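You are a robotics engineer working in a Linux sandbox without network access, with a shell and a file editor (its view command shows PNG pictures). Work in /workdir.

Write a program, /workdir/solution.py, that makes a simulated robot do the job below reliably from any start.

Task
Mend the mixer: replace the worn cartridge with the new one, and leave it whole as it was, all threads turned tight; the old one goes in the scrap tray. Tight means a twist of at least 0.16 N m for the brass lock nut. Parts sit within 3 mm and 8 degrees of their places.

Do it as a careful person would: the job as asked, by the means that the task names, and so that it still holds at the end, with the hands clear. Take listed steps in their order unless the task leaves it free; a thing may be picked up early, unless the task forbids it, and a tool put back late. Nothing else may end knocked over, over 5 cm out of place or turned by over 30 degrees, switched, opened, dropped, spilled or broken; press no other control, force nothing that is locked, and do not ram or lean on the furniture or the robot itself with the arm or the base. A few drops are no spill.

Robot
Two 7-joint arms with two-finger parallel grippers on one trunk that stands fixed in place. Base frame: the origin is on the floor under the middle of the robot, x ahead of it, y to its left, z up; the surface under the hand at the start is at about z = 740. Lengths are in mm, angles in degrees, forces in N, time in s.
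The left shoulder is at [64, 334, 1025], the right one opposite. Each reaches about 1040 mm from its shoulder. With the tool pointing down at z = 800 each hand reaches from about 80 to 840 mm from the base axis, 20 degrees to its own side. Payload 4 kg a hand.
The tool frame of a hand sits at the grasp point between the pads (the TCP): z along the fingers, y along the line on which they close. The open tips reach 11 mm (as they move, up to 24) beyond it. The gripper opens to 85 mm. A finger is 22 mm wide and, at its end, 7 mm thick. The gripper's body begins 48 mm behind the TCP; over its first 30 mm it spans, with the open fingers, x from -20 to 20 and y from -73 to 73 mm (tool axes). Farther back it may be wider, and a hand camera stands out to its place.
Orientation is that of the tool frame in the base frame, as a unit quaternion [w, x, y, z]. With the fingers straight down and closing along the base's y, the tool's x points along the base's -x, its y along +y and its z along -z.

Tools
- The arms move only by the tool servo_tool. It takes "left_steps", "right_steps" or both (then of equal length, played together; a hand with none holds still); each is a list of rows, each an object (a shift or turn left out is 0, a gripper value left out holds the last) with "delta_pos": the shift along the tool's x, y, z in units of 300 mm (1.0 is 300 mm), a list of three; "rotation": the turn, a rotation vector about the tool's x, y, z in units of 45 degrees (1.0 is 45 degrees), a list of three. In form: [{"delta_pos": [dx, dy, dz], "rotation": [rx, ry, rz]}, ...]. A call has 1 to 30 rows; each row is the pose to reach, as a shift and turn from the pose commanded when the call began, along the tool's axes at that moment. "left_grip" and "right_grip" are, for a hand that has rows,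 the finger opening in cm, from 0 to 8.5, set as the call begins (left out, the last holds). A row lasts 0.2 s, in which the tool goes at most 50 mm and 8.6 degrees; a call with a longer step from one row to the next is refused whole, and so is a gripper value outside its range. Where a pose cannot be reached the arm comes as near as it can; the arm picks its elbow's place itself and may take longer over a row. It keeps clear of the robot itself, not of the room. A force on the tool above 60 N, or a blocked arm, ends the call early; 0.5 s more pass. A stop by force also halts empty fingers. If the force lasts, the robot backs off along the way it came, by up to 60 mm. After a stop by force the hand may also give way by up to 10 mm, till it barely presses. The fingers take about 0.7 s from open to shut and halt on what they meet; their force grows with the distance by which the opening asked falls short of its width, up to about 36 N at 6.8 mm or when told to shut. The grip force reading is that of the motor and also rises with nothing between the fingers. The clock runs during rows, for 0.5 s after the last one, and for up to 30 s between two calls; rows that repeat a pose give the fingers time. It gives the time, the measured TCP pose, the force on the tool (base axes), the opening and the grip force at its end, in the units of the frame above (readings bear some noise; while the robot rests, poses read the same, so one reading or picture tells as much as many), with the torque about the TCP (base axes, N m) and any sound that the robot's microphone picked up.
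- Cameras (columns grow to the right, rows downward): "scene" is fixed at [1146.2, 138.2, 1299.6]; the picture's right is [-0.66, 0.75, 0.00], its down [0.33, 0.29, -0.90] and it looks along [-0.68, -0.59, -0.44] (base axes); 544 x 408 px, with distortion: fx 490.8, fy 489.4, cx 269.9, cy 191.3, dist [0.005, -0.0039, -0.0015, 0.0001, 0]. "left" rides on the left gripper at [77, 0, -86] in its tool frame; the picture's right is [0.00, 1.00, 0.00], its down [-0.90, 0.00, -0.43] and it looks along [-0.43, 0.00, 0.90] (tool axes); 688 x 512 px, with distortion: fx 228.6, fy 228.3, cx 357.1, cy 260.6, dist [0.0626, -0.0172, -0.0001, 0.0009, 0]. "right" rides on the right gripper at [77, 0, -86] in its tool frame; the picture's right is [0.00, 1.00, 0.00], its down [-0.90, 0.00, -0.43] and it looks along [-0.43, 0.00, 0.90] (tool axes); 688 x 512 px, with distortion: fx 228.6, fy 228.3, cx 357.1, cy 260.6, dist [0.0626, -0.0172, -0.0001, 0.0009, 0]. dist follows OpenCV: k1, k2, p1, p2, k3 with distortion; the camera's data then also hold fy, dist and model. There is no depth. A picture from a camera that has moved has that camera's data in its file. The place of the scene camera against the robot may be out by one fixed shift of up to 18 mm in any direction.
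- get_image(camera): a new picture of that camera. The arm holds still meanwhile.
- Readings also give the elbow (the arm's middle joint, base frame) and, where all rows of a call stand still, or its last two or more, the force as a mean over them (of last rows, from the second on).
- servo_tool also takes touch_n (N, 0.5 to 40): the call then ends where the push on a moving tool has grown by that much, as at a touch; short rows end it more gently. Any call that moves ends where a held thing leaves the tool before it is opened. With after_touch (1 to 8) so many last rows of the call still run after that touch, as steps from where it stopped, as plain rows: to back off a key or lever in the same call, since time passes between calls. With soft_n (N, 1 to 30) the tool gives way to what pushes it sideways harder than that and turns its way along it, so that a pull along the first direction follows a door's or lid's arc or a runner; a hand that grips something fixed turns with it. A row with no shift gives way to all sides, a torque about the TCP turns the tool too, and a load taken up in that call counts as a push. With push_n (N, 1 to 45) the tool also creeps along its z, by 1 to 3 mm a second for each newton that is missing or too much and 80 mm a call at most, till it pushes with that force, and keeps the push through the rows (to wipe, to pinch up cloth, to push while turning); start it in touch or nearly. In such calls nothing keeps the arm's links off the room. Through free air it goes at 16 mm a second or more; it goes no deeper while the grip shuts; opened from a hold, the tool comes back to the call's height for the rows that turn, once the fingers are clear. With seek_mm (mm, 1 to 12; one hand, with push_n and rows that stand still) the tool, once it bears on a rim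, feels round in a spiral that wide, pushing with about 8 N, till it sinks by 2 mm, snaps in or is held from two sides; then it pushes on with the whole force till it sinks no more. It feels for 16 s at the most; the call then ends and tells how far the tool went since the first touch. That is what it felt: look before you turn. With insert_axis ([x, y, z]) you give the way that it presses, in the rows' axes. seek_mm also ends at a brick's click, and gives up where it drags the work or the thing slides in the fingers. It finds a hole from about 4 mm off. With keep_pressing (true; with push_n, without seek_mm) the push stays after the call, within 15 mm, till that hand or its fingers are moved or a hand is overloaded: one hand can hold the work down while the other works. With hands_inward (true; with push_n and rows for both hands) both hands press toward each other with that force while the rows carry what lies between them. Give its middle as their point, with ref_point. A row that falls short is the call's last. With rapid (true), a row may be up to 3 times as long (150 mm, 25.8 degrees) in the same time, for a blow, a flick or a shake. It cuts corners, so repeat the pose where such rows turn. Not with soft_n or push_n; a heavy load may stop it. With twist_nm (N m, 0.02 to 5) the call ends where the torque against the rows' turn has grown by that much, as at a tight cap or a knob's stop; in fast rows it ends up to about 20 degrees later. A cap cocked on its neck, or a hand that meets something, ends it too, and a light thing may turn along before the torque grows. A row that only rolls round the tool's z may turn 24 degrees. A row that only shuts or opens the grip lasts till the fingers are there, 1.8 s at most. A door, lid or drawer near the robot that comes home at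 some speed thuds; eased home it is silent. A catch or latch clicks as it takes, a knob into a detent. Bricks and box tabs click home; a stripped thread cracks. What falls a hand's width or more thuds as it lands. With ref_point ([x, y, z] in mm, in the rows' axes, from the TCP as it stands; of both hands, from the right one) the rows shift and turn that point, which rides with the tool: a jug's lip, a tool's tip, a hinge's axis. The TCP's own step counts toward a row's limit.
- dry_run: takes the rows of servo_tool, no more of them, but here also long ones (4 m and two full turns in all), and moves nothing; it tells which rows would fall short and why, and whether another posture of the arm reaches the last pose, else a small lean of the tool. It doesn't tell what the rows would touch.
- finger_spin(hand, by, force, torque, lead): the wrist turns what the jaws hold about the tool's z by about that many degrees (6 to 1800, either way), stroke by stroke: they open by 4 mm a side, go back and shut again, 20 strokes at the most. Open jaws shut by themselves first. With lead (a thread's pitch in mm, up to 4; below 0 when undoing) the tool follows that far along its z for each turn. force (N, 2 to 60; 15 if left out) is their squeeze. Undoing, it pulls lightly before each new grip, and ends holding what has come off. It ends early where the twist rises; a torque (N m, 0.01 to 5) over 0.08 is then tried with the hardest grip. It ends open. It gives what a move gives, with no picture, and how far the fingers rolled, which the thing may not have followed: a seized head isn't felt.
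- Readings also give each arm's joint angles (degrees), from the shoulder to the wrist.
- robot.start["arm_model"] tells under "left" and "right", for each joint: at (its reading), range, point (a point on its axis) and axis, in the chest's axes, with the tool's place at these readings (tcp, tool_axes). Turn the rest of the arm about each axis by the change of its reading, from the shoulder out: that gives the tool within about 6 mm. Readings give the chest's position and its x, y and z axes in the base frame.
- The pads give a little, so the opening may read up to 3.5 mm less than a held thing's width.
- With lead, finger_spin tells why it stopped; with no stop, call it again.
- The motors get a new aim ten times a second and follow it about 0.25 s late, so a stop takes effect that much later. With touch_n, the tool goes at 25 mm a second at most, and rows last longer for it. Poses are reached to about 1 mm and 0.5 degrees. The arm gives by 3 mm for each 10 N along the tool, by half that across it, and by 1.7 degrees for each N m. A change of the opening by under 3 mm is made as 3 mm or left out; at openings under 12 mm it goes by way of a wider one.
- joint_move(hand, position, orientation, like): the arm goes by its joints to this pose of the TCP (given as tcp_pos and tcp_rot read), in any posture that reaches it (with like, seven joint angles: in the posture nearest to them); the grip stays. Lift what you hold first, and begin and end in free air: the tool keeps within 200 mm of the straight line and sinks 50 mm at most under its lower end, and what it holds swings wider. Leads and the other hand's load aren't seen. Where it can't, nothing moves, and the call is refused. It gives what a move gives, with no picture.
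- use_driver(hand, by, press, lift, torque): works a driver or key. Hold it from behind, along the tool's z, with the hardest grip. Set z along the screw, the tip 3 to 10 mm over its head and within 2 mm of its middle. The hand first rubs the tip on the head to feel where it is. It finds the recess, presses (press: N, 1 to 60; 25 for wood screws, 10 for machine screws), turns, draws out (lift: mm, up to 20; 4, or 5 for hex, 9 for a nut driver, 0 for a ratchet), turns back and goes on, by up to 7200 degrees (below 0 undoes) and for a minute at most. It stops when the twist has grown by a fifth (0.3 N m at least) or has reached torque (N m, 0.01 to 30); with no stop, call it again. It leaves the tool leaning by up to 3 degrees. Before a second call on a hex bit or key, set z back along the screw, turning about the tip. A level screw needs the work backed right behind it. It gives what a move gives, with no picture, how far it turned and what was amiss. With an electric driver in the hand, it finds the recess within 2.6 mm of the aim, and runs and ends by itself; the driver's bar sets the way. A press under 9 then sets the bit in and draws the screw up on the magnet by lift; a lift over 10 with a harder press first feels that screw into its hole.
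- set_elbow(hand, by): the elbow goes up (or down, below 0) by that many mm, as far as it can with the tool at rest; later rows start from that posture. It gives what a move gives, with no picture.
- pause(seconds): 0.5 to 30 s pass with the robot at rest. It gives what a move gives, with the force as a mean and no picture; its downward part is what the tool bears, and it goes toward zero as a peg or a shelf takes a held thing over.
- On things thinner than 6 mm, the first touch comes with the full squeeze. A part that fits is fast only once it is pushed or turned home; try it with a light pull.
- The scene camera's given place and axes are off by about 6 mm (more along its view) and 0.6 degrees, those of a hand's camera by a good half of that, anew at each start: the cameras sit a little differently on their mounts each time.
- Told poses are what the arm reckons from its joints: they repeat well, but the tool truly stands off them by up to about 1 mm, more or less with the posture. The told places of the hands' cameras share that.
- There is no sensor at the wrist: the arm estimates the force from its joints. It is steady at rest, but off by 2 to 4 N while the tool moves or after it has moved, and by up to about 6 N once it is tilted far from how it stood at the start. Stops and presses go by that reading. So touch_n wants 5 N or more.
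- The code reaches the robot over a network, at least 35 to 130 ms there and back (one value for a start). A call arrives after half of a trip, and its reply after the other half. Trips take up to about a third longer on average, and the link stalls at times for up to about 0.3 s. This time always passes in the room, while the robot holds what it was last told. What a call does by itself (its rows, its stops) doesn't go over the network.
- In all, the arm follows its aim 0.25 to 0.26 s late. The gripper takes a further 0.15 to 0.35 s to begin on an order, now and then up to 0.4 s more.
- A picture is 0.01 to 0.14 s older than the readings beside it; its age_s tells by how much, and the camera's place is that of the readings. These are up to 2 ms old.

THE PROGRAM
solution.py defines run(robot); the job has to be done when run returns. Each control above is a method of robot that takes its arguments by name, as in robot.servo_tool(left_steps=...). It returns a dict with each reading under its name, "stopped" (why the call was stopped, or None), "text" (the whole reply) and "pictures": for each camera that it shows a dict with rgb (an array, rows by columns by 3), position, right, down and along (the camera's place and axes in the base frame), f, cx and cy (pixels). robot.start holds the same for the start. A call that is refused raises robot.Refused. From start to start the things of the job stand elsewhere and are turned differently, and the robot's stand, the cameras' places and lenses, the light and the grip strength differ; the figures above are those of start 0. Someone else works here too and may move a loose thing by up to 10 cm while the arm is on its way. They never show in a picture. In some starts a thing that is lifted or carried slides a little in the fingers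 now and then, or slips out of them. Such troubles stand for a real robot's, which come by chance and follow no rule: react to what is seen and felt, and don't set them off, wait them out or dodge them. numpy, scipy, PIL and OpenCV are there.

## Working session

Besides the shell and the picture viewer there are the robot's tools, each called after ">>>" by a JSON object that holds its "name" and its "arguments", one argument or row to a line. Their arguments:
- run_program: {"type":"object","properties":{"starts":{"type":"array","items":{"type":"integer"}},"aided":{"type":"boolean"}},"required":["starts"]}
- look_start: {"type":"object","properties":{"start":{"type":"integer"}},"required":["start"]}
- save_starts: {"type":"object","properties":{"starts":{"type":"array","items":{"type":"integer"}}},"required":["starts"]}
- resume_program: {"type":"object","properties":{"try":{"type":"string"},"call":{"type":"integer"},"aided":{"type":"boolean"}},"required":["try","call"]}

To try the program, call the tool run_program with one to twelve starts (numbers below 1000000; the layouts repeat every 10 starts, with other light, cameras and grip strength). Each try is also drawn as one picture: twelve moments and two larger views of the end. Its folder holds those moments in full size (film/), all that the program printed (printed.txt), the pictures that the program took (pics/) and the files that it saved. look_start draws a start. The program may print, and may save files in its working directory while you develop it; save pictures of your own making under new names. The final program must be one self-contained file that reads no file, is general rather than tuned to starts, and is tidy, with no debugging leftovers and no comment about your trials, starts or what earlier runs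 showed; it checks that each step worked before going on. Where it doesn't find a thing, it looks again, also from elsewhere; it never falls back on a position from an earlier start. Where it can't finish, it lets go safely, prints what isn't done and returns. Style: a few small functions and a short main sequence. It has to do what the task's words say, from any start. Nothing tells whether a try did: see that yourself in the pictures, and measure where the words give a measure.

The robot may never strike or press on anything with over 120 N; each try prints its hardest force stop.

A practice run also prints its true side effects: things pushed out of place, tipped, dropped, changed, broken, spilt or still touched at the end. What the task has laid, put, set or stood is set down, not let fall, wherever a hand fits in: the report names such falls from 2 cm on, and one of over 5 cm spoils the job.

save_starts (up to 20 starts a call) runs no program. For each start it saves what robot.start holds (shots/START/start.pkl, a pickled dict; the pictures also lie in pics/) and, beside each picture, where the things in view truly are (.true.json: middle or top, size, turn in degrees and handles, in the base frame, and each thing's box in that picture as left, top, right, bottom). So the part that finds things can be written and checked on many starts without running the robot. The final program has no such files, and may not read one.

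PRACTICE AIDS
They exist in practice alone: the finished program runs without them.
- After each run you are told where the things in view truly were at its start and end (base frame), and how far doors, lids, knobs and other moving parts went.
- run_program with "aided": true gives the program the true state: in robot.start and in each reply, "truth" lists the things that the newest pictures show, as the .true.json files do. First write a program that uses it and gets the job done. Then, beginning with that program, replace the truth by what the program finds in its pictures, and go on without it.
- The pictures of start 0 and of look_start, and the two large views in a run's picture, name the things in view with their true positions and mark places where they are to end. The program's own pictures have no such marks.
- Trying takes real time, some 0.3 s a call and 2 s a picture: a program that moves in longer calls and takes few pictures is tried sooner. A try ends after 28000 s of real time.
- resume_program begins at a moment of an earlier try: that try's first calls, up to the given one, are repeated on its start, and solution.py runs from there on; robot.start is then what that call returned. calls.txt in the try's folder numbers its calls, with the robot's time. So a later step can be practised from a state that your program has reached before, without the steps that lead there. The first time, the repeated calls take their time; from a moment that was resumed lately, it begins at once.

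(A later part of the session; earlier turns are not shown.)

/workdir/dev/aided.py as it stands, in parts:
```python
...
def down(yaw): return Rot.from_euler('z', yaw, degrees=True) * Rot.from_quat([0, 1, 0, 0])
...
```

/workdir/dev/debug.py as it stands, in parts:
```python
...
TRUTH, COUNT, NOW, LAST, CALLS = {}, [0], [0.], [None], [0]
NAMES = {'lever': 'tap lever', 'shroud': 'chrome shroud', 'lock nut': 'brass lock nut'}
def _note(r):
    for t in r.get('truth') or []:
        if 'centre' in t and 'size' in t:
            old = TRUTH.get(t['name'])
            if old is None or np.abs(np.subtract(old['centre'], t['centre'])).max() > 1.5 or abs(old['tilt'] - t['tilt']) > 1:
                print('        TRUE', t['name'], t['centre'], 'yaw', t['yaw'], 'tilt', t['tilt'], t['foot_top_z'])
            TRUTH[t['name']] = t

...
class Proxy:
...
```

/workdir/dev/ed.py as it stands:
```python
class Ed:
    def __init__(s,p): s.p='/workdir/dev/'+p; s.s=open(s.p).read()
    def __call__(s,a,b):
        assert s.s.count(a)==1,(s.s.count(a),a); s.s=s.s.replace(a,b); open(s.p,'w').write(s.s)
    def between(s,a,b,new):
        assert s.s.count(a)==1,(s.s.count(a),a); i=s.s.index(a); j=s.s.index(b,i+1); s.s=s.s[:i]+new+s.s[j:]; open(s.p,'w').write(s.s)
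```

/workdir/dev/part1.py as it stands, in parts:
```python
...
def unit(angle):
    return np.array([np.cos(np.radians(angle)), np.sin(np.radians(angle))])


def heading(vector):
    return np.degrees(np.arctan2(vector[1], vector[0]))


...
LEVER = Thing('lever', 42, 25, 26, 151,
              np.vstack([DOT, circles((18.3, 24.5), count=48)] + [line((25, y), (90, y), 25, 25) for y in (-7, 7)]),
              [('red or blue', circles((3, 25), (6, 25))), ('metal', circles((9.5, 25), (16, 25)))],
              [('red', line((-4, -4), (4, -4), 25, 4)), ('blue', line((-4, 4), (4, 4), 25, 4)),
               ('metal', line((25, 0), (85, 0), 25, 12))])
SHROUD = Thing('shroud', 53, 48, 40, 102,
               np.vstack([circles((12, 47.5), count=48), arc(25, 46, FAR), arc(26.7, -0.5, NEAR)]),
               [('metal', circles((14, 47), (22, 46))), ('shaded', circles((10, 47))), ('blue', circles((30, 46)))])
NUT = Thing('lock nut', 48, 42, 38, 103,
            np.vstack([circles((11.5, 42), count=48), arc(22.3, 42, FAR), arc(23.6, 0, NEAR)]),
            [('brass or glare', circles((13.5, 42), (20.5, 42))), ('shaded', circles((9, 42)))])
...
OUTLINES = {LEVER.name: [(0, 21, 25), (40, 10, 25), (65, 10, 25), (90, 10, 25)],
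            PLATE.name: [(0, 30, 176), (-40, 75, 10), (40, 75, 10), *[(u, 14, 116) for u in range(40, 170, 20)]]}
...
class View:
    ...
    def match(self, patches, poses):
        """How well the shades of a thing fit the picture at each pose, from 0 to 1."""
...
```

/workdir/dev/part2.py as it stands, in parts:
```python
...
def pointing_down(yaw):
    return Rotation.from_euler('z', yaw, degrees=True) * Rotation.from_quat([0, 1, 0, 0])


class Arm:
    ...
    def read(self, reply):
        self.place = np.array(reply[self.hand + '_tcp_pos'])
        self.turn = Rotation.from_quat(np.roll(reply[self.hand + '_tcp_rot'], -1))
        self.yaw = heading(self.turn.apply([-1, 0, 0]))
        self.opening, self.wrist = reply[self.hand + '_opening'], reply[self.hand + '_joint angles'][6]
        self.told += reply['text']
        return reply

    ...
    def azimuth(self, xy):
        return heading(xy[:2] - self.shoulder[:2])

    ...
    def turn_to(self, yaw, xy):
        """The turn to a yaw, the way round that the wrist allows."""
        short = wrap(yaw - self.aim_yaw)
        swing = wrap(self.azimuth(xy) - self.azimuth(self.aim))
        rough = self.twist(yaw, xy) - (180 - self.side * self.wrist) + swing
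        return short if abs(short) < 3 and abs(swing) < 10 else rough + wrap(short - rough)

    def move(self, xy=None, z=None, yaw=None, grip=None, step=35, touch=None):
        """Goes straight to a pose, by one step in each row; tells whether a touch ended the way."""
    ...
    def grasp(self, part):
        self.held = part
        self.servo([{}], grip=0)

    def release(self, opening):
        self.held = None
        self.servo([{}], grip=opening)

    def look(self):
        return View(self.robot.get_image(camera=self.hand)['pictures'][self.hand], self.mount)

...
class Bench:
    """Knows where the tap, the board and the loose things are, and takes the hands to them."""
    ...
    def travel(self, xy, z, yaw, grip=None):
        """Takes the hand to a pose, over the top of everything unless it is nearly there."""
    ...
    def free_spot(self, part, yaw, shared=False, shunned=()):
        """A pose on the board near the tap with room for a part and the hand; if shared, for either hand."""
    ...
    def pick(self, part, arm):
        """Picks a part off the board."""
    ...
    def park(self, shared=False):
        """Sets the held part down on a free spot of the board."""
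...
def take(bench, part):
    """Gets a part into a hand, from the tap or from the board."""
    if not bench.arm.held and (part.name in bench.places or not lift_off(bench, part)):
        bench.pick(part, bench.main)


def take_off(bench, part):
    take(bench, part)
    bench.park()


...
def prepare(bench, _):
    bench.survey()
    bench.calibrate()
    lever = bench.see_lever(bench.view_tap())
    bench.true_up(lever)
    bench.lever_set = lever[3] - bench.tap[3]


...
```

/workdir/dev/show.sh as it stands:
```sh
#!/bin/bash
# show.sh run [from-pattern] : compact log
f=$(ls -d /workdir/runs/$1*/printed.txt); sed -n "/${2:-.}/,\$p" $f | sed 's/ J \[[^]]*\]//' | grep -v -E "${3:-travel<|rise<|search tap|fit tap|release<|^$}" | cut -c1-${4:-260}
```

View /tmp/m.png

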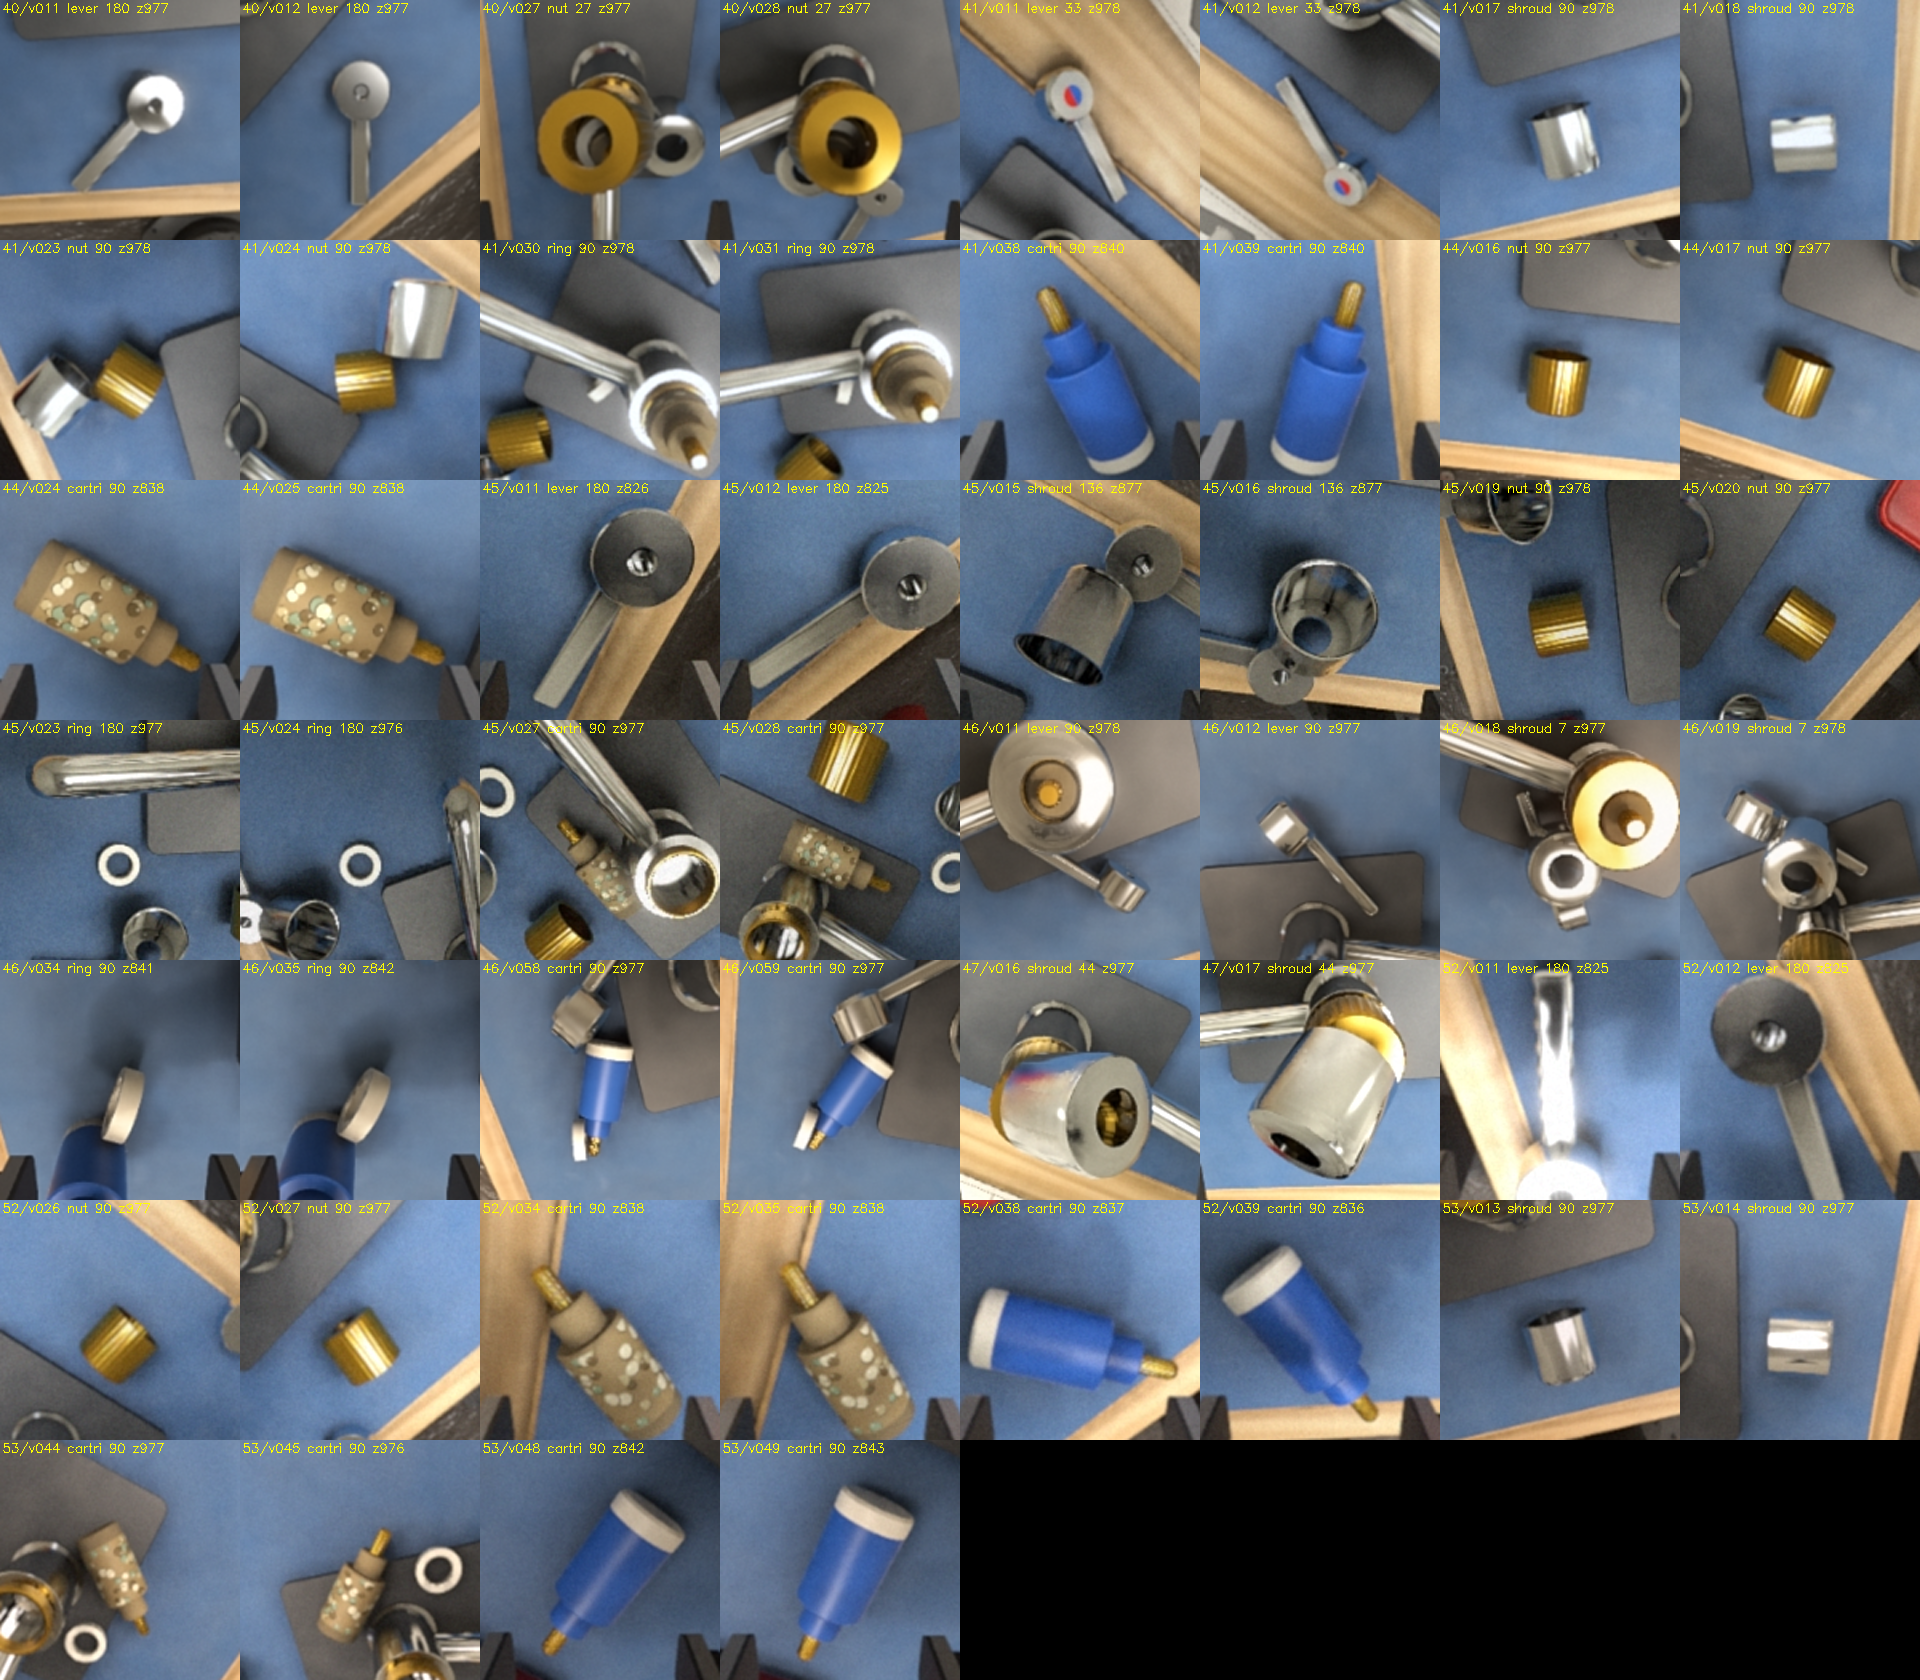

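```bash
cd /workdir; python - <<'E'
import glob,re,numpy as np
for f in sorted(glob.glob('runs/02[045]*/printed.txt')):
    L=open(f).read().split('\n'); pos={}; out=[]
    for l in L:
        m=re.match(r' *TRUE (.*?) \[([^]]*)\] yaw (\S+) tilt (\S+)',l)
        if m:
            n=m.group(1); c=np.array(eval(m.group(2)))
            if n in pos and c[2]<802 and pos[n][2]<802 and np.linalg.norm(c[:2]-pos[n][:2])>6: out.append((n,pos[n].tolist(),c.tolist()))
            pos[n]=c
    if out: print(f,out)
E
```

```text
runs/020_start25/printed.txt [('new cartridge', [667.0, -71.0, 796.0], [590.0, -78.0, 796.0])]
runs/020_start28/printed.txt [('tap lever', [644.0, 251.0, 763.0], [597.0, 220.0, 763.0])]
runs/024_start23/printed.txt [('brass lock nut', [461.0, -130.0, 772.0], [446.0, -131.0, 772.0])]
runs/024_start25/printed.txt [('new cartridge', [667.0, -71.0, 796.0], [590.0, -79.0, 796.0])]
runs/025_start33/printed.txt [('new cartridge', [576.0, -145.0, 796.0], [566.0, -146.0, 796.0])]
runs/025_start35/printed.txt [('new cartridge', [667.0, -71.0, 796.0], [591.0, -80.0, 796.0])]
runs/025_start39/printed.txt [('chrome shroud', [515.0, -580.0, 775.0], [513.0, -587.0, 775.0])]
```

```bash
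cd /workdir; dev/show.sh 020_start28 'step 2' 'rise<|release<|^$|fit tap|search tap' 170 | head -50 | cut -c1-170 | grep -E 'TRUE|Trying|look|pick|grasp|feel'
```

```text
[55.2] look v009_view_tap_lift_off
[63.1] grasp<lift_off l [720.7 182.5 928.8] yaw 90.0 F [-0.5 -3.  -0.3] open 42.0 {'left_grip': 0.0}  
Trying again: the lever is not in the fingers.
        TRUE tap lever [644.0, 251.0, 763.0] yaw 103.0 tilt 0 [751.0, 776.0]
        TRUE brass lock nut [721.0, 180.0, 875.0] yaw -90.0 tilt 0 [854.0, 896.0]
        TRUE worn cartridge [721.0, 180.0, 872.0] yaw -90.0 tilt 0 [827.0, 918.0]
[67.5] look v010_view_tap_lift_off
[72.8] look v011_locate_pick
[81.0] look v012_locate_pick
[83.2] travel<pick l [634.9 289.7 822.4] yaw -37.2 F [-0.5  0.3 -0.1] open 62.8   
[85.8] pick<take l [634.1 289.3 777.8] yaw -37.3 F [ 0.1 -0.7  0.8] open 62.8 {'touch_n': 10}  
[87.7] grasp<pick l [634.8 289.5 778.3] yaw -37.3 F [0.6 0.7 0.5] open 41.5 {'left_grip': 0.0}  
[89.1] pick<take l [634.7 289.6 808.7] yaw -37.3 F [-1.5 -0.3 -0.6] open 41.5   
[102.5] feel<new l [589.9 181.3 778.7] yaw 120.2 F [ 0.4 -0.9  1.7] open 41.5 {'touch_n': 6.5} STOP row 10 (left hand): TOUCH 
      . feel 0.7 
        TRUE tap lever [597.0, 220.0, 763.0] yaw -100.0 tilt 0 [751.0, 776.0]
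[110.1] look v013_locate_park
[115.0] look v014_view_tap_lift_off
```

```bash
cd /workdir/dev; cp part1.py part1_v1.py; cp part2.py part2_v1.py; python - <<'E'
from ed import Ed
e=Ed('part2.py')
e('''def pointing_down(yaw):
    return Rotation.from_euler('z', yaw, degrees=True) * Rotation.from_quat([0, 1, 0, 0])
''','''def pointing_down(yaw, tilt=0):
    """The orientation of a hand; a tilt leans it about the line on which it closes, and raises its camera."""
    return Rotation.from_euler('ZY', [yaw, 180 + tilt], degrees=True)
''')
e('''    """One arm, with its fingers kept pointing straight down."""''','''    """One arm, with its fingers pointing down."""''')
e('''        self.aim_yaw = heading(self.aim_turn.apply([-1, 0, 0]))
''','''        back = self.aim_turn.apply([-1, 0, 0])
        self.aim_yaw, self.aim_tilt = heading(back), -np.degrees(np.arcsin(back[2]))
''')
e("step=35, touch=None):","step=35, touch=None, tilt=0):")
e('''            turn, way = self.turn_to(yaw, goal), np.linalg.norm(goal - self.aim)
            if way < 0.5 and abs(turn) < 0.5 and grip is None:
                return False
            count = int(np.ceil(max(way / step, abs(turn) / 8, 1)))
            path = np.linspace([*self.aim, self.aim_yaw], [*goal, self.aim_yaw + turn], count + 1)[1:]
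''','''            turn, way = self.turn_to(yaw, goal), np.linalg.norm(goal - self.aim)
            angle = np.hypot(turn, tilt - self.aim_tilt)
            if way < 0.5 and angle < 0.5 and grip is None:
                return False
            count = int(np.ceil(max(way / step, angle / 8, 1)))
            path = np.linspace([*self.aim, self.aim_yaw, self.aim_tilt], [*goal, self.aim_yaw + turn, tilt], count + 1)[1:]
''')
e("((back * pointing_down(row[3]))","((back * pointing_down(*row[3:]))")
e("pointing_down(path[-1, 3])","pointing_down(*path[-1, 3:])")
E
cat > turn.py <<'E'

def _quarter(bench, form, first, last, yaw):
    arm, floor = bench.arm, bench.floor
    arm.move(z=floor + 15, step=4, touch=6.5)
    arm.release(form.width + 10)
    arm.move(z=floor + 28, tilt=first)
    arm.grasp(form)
    arm.move(z=floor + 70, tilt=first)
    arm.move(tilt=last)
    arm.move(z=floor + 15, step=4, touch=6.5, tilt=last)
    arm.release(form.width + 20)
    arm.move(z=floor + 140, tilt=last)
    arm.move()

def _views(bench, part, xy, yaw, top, which):
    for turn, off in which:
        y = yaw + turn
        bench.travel(xy - off * unit(y), bench.floor + top + 45, y, part.width + 22)
        bench.arm.look()

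def run(robot):
    _note(robot.start); robot = Proxy(robot)
    bench = Bench(robot)
    prepare(bench, None)
    take_off(bench, LEVER)
    for part in (SHROUD, NUT):
        take(bench, part); arm = bench.arm
        big = part._replace(name='x', width=220)
        bench.places['x'] = bench.tap
        OUTLINES['x'] = [(0, 70, 1)]
        pose = bench.free_spot(big, 0); del bench.places['x']
        yaw = arm.azimuth(pose) + 90 * arm.side
        xy = pose[:2]
        for k in range(4):
            if k:
                bench.travel(xy, bench.floor + 100, yaw, part.width + 20)
                arm.move(z=bench.floor + 28, step=5, touch=10); arm.grasp(part); arm.move(z=bench.floor + 40)
            else:
                bench.travel(xy, bench.floor + part.hold + 20, yaw)
            _quarter(bench, part, *(LEANS := (52, -33))[::1 if part is NUT else -1], yaw)
            arm.look(); xy = np.array(TRUTH[NAMES[part.name]]['centre'][:2])
            _views(bench, part, xy, yaw, part.width, [(0, 0), (0, 40), (180, 0), (180, 40), (60 * arm.side, 0)] if k % 2 == 0 else [(0, 0), (180, 0)] if k == 1 else [])
        bench.places[part.name] = np.r_[xy, bench.floor, 0, 0]
        bench.pick(part, arm); bench.park()
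E
cat part1.py part2.py debug.py turn.py > ../solution.py; sed -i 's/^def run(robot):\n    _note/XX/' debug.py; printf "\n_r2 = run\ndef run(robot):\n    try: _r2(robot)\n    finally: print(' ' * 2600)\n" > pad.py; cat pad.py >> ../solution.py
```

```text
(no output)
```

>>> {"name": "run_program", "arguments": {
  "starts": [51],
  "aided": true
}}

```text
start 51: the program ran to its end; ended at 610 s after 326 calls; force stops 0; side effects: none; picture: runs/027_start51/film.png
truly, at the start (base frame, mm): new cartridge middle [399.0, 22.0, 796.0], turned -100.0 degrees; tap lever middle [521.0, 218.0, 913.0], turned -90.0 degrees; chrome shroud middle [521.0, 180.0, 877.0], turned -90.0 degrees; scrap tray top [514.0, -68.0, 755.0], turned -134.0 degrees; mixer tap body middle [521.0, 217.0, 809.0], turned -90.0 degrees; blue work board middle [476.0, 210.0, 745.0], turned -90.0 degrees
truly, at the end (base frame, mm): new cartridge middle [399.0, 22.0, 796.0], turned -100.0 degrees; thrust ring middle [521.0, 181.0, 887.0], turned -89.0 degrees; tap lever middle [402.0, 297.0, 763.0], turned -89.0 degrees; brass lock nut middle [432.0, 411.0, 772.0], turned 123.0 degrees; chrome shroud middle [393.0, 161.0, 775.0], turned -12.0 degrees; worn cartridge middle [521.0, 181.0, 872.0], turned -90.0 degrees; scrap tray top [514.0, -68.0, 755.0], turned -134.0 degrees; blue work board middle [476.0, 210.0, 745.0], turned -90.0 degrees; mixer tap body middle [521.0, 217.0, 809.0], turned -90.0 degrees
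```

```bash
cd /workdir; ls; ls dev runs; wc -l dev/part1.py dev/part2.py; cat dev/build.sh
```

```text
dev
pics
runs
shots
solution.py
start0
dev:
aided.py
aided_lib.py
base.py
build.sh
cal.pkl
data.py
debug.py
drop.py
e1.py
e10.py
e11.py
e2.py
e3.py
e4.py
e5.py
e6.py
e7.py
e8.py
e9.py
ed.py
mont.py
pad.py
part1.py
part1_v1.py
part2.py
part2_v1.py
show.sh
sum.py
t1.py
t10.py
t11.py
t2.py
t3.py
t4.py
t5.py
t6.py
t7.py
t8.py
t9.py
turn.py
vis0.py
vis1.py

runs:
002_start1
003_start3
004_start3
005_start3
006_start3
007_start3
008_start3
009_start3
010_start3
011_start3
012_start3
013_start3
014_start0
014_start8
015_start0
016_start12
016_start5
016_start7
016_start9
017_start3
018_start3
019_start3
020_start20
020_start25
020_start27
020_start28
021_start28
022_start28
023_start28
024_start21
024_start22
024_start23
024_start24
024_start25
024_start26
024_start28
024_start29
025_start30
025_start31
025_start32
025_start33
025_start34
025_start35
025_start36
025_start37
025_start38
025_start39
025_start42
025_start43
026_start40
026_start41
026_start44
026_start45
026_start46
026_start47
026_start52
026_start53
027_start51
  242 dev/part1.py
  627 dev/part2.py
  869 total
#!/bin/bash
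cd /workdir
if [ "$1" = final ]; then cat dev/part1.py dev/part2.py > solution.py; else cat dev/part1.py dev/part2.py dev/debug.py > solution.py; fi
python -m pyflakes solution.py 2>/dev/null; python -c "import ast;ast.parse(open('solution.py').read())"; wc -l solution.py
```

```bash
cd /workdir; cat dev/part1.py
```

```text
"""Replaces the cartridge of a mixer tap.

Lengths are in mm, angles in degrees. The pose of a thing is [x, y, z of its foot, yaw, pitch].
The yaw of a hand is the direction away from its camera; its fingers close across that direction.
"""
from collections import namedtuple
from contextlib import suppress

import cv2
import numpy as np
from scipy.optimize import least_squares
from scipy.spatial.transform import Rotation

BOARD = 751     # the board's top as expected; a touch on the tap corrects it
TRAVEL = 227    # the TCP's height over the board at which whatever it holds clears the tap
TIPS = 24       # how far the fingertips reach below the TCP
WRIST = 309     # the wrist's height over the TCP
REACH = 726     # from the shoulder to the wrist
TWIST = 32, 328  # the yaws that a wrist allows, counted from the direction in which its arm reaches
STROKE = TWIST[1] - TWIST[0]
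PITCH = 2       # of the lock nut's thread
THREAD = 1440   # how far the lock nut turns between loose and home
TIGHT = 0.3     # the twist that the lock nut is given, in N m


class Stuck(Exception):
    """A step did not work, and there is no way left to make it good."""


class Mishap(Stuck):
    """A step did not work, but it can be tried again."""


def wrap(angle):
    return (angle + 180) % 360 - 180


def unit(angle):
    return np.array([np.cos(np.radians(angle)), np.sin(np.radians(angle))])


def heading(vector):
    return np.degrees(np.arctan2(vector[1], vector[0]))


def apart(a, b):
    return np.linalg.norm(np.subtract(a[:2], b[:2]))


def ramp(value, low, high):
    return np.clip((value - low) / (high - low), 0, 1)


# ---------------------------------------------------------------- Seeing

def arc(radius, height, angles):
    """Points on a level circle, each followed by its normal."""
    x, y = unit(np.asarray(angles))
    return np.c_[radius * x, radius * y, height + 0 * x, x, y, 0 * x]


def circles(*sizes, count=16):
    return np.vstack([arc(radius, height, np.arange(count) * 360 / count) for radius, height in sizes])


def flanks(radius, low, high, count):
    """The two upright outlines of a cylinder."""
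    return np.vstack([arc(radius, height, [-100, 100]) for height in np.linspace(low, high, count)])


def line(start, end, height, count):
    x, y = unit(heading(np.subtract(end, start)) + 90)
    return np.c_[np.linspace(start, end, count), np.tile([height, x, y, 0], (count, 1))]


def box(x, y, height):
    return np.vstack([line((15 - x, side * y), (x - 15, side * y), height, 20) for side in (1, -1)] +
                     [line((side * x, 15 - y), (side * x, y - 15), height, 20) for side in (1, -1)])


# hold: the TCP's height over the foot of a gripped part; seat: that foot's height over the board once fitted.
# edges: outlines for an exact fit; rings, marks: shades that tell where the thing is and how it is turned.
# A thing without marks is round, and counts as turned so that its x points away from the camera.
Thing = namedtuple('Thing', 'name width height hold seat edges rings marks', defaults=[()])

FAR = np.linspace(-80, 80, 24)
NEAR = FAR + 180
DOT = np.vstack([circles((7.6, 25), count=48), line((-6, 0), (6, 0), 25, 12)])
CARTRIDGE = np.vstack([arc(3.7, 91, FAR[::2]), arc(4.3, 73, NEAR[::2]), arc(11, 71, FAR), arc(16.6, 0, NEAR),
                       flanks(4.5, 76, 88, 6), flanks(11.2, 58, 69, 6), flanks(17.4, 5, 40, 12)])
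STEM = circles((2, 78), (2, 84), (2, 90), count=4)
COLLAR = np.vstack([arc(17.5, 48, NEAR[4:-4:2]), arc(11, 63, NEAR[4:-4:2])])
BODY = np.vstack([arc(17.5, height, NEAR[2:-2:3]) for height in (15, 30)])

LEVER = Thing('lever', 42, 25, 26, 151,
              np.vstack([DOT, circles((18.3, 24.5), count=48)] + [line((25, y), (90, y), 25, 25) for y in (-7, 7)]),
              [('red or blue', circles((3, 25), (6, 25))), ('metal', circles((9.5, 25), (16, 25)))],
              [('red', line((-4, -4), (4, -4), 25, 4)), ('blue', line((-4, 4), (4, 4), 25, 4)),
               ('metal', line((25, 0), (85, 0), 25, 12))])
SHROUD = Thing('shroud', 53, 48, 40, 102,
               np.vstack([circles((12, 47.5), count=48), arc(25, 46, FAR), arc(26.7, -0.5, NEAR)]),
               [('metal', circles((14, 47), (22, 46))), ('shaded', circles((10, 47))), ('blue', circles((30, 46)))])
NUT = Thing('lock nut', 48, 42, 38, 103,
            np.vstack([circles((11.5, 42), count=48), arc(22.3, 42, FAR), arc(23.6, 0, NEAR)]),
            [('brass or glare', circles((13.5, 42), (20.5, 42))), ('shaded', circles((9, 42)))])
RING = Thing('thrust ring', 35, 9, 25, 132,
             np.vstack([arc(11, 8, NEAR), arc(17.5, 10, FAR), arc(12, 0, FAR), arc(17.5, 0, NEAR)]),
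             [('white', circles((12.5, 9), (16, 9))), ('blue', circles((4, 9))), ('not white', circles((23, 9)))])
NEW = Thing('new cartridge', 35, 91, 67, 76, CARTRIDGE,
            [('vivid', COLLAR), ('vivid', BODY), ('not blue', STEM)])
WORN = Thing('worn cartridge', 35, 91, 67, 76, CARTRIDGE,
             [('brown', COLLAR), ('brown', BODY), ('brass or glare', STEM), ('red or blue', flanks(24, 5, 30, 4))])
TRAY = Thing('scrap tray', 156, 25, 0, 0, None,
             [('red', circles((20, 10), (40, 20), (55, 25))), ('not red', circles((68, 25), (82, 25)))],
             [('red', box(51, 51, 25)), ('not red', box(60, 60, 25))])
PLATE = Thing('tap', 230, 10, 0, 0, box(95, 65, 10),
              [('plain', circles((55, 10))), ('blue', circles((120, 10), count=24))],
              [('plain', box(89, 59, 10)), ('blue', box(102, 72, 10))])
LOOSE = LEVER, SHROUD, NUT, RING, NEW, WORN, TRAY

# Things that are not round, as cylinders: (distance along the thing, radius, height).
OUTLINES = {LEVER.name: [(0, 21, 25), (40, 10, 25), (65, 10, 25), (90, 10, 25)],
            PLATE.name: [(0, 30, 176), (-40, 75, 10), (40, 75, 10), *[(u, 14, 116) for u in range(40, 170, 20)]]}


def placed(points, poses):
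    """The points of a thing at each of several poses."""
    x, y, z = points.T[:3]
    (cos_yaw, sin_yaw), (cos_pitch, sin_pitch) = unit(poses[:, 3:4]), unit(poses[:, 4:5])
    x, z = x * cos_pitch + z * sin_pitch, z * cos_pitch - x * sin_pitch
    return np.dstack([x * cos_yaw - y * sin_yaw, x * sin_yaw + y * cos_yaw, z]) + poses[:, None, :3]


def shades(logs):
    """How well each pixel fits each named shade, from 0 to 1."""
    red, green, blue = np.moveaxis(logs, 2, 0)
    is_blue, is_red = ramp(blue - red, 0.1, 0.25), ramp(red - green, 0.2, 0.4) * ramp(blue - green, -0.5, -0.3)
    plain = (1 - is_blue) * ramp(blue - red, -0.45, -0.3)
    board = is_blue >= min(0.9, is_blue.max())
    level, vivid = (value - np.median(value[board]) for value in (green, blue - green))
    brass = ramp(green - blue, 0.3, 0.6) * ramp(red - green, 0.05, 0.15)
    white = plain * ramp(level, 0.1, 0.35)
    glare = (1 - is_blue) * ramp(level, 0.4, 0.6) * ramp(green - red, -0.12, -0.05)
    return {'blue': is_blue, 'red': is_red, 'not red': 1 - is_red, 'plain': plain, 'white': white,
            'red or blue': np.maximum(is_red, is_blue), 'vivid': ramp(vivid, 0.06, 0.16), 'not blue': 1 - is_blue,
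            'brown': ramp(red - blue, 0.1, 0.3) * ramp(green - blue, 0, 0.1) * (1 - brass),
            'brass or glare': np.maximum(brass, glare),
            'shaded': 1 - ramp(level, -0.4, 0), 'metal': plain * ramp(level, -0.5, -0.2), 'not white': 1 - white}


def discs(thing, pose):
    """Upright cylinders [x, y, radius, top] that cover a thing."""
    own = np.array(OUTLINES.get(thing.name, [(0, thing.width / 2, thing.height)]), float)
    return np.c_[pose[:2] + own[:, :1] * unit(pose[3]), own[:, 1], pose[2] + own[:, 2]]


def gaps(ours, theirs):
    """The gap between each of our cylinders and each of theirs."""
    return np.linalg.norm(ours[..., None, :2] - theirs[:, :2], axis=-1) - ours[..., None, 2] - theirs[:, 2]


def inside(points, rectangle):
    """How far points lie inside the edge of a rectangle (middle, size, yaw)."""
    middle, size, yaw = rectangle
    offsets = (points[..., :2] - middle[:2]) @ np.c_[unit(yaw), unit(yaw + 90)]
    return np.min(np.divide(size, 2) - np.abs(offsets), axis=-1)


class View:
    """A picture with its camera, in which things can be searched for and measured."""

    def __init__(self, picture, mount=np.zeros(6)):
        self.picture = picture
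        self.lens = np.array([[picture['f'], 0, picture['cx']],
                              [0, picture.get('fy', picture['f']), picture['cy']], [0, 0, 1]])
        rgb = cv2.undistort(picture['rgb'].astype(np.float32), self.lens, np.array(picture.get('dist', [0.] * 5)))
        self.logs = np.log(cv2.GaussianBlur(rgb, (0, 0), 0.7) + 15)
        self.shades = {name: np.pad(shade, 1) for name, shade in shades(self.logs).items()}
        self.remount(mount)

    def remount(self, mount):
        """Corrects the camera's told place by a shift and a turn along its own axes."""
        axes = np.array([self.picture[axis] for axis in ('right', 'down', 'along')])
        self.place = self.picture['position'] + mount[:3] @ axes
        self.axes = Rotation.from_rotvec(mount[3:], degrees=True).as_matrix() @ axes
        return self

    def pixels(self, points):
        seen = (points - self.place) @ (self.lens @ self.axes).T
        return seen[..., :2] / np.maximum(seen[..., 2:], 1)

    def sees_past(self, blocks, radius, points):
        """Whether the line of sight to each point keeps a radius away from all the blocking points."""
        rays, blocks = points - self.place, blocks - self.place
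        along = rays @ blocks.T / np.linalg.norm(rays, axis=1, keepdims=True)
        return (np.square(blocks).sum(axis=1) - along ** 2).min(axis=1) > radius ** 2

    def match(self, patches, poses):
        """How well the shades of a thing fit the picture at each pose, from 0 to 1."""
        score = np.ones(len(poses))
        for name, points in patches:
            shade = self.shades[name]
            at = np.clip(self.pixels(placed(points, poses)) + 1.5, 0, np.array(shade.shape[::-1]) - 1).astype(int)
            score *= shade[at[..., 1], at[..., 0]].mean(axis=1) ** (1 / len(patches))
        return score

    def search(self, thing, centre, radius, allowed=lambda poses: poses):
        """The best pose of a thing round a place and at that place's height, and its score."""
        steps = np.arange(-radius, radius + 1, max(thing.width / 30, 2))
        poses = np.array(np.meshgrid(centre[0] + steps, centre[1] + steps, centre[2], 0, 0)).reshape(5, -1).T
        poses = allowed(poses)
        if not thing.marks:
            poses[:, 3] = heading((poses[:, :3] - self.place).T)
        poses = poses[np.argsort(self.match(thing.rings, poses))[-200:]]
        if thing.marks:
            poses = (poses[:, None] + np.outer(np.arange(0, 360, 3), [0, 0, 0, 1, 0])).reshape(-1, 5)
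        score = self.match([*thing.rings, *thing.marks], poses)
        return poses[score.argmax()], score.max()

    def blue_patch(self, centre):
        """The rectangle (middle, size, yaw) round the broad blue area about a place."""
        steps = np.arange(-640, 641, 5)
        poses = np.array(np.meshgrid(centre[0] + steps, centre[1] + steps, centre[2], 0, 0)).reshape(5, -1).T
        blue = self.match([('blue', np.zeros((1, 3)))], poses).reshape(len(steps), -1) > 0.5
        broad = cv2.morphologyEx(blue.astype(np.uint8), cv2.MORPH_OPEN, cv2.getStructuringElement(cv2.MORPH_ELLIPSE, (11, 11)))
        if not broad.any():
            raise Stuck('the board was not found')
        return cv2.minAreaRect(poses[broad.ravel() > 0, :2].astype(np.float32))

    def contrast(self, edges, poses, gap):
        sides = [self.pixels(placed(edges[:, :3] + side * edges[:, 3:], poses)) for side in (gap, -gap)]
        a, b = (cv2.remap(self.logs, at.astype(np.float32), None, cv2.INTER_LINEAR) for at in sides)
        return np.sqrt(np.linalg.norm(a - b, axis=2)).mean(axis=1)

    def fit(self, edges, pose, spread):
        """Moves a pose, by about the spread, until the edges lie on those of the picture."""
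        random, cover = np.random.default_rng(0), np.diag(np.square(spread))
        for gap in np.geomspace(2, 0.6, 9):
            poses = random.multivariate_normal(pose, cover, 600)
            best = poses[np.argsort(self.contrast(edges, poses, gap))[-40:]]
            pose, cover = best.mean(axis=0), 2 * np.cov(best.T)
        return pose
```

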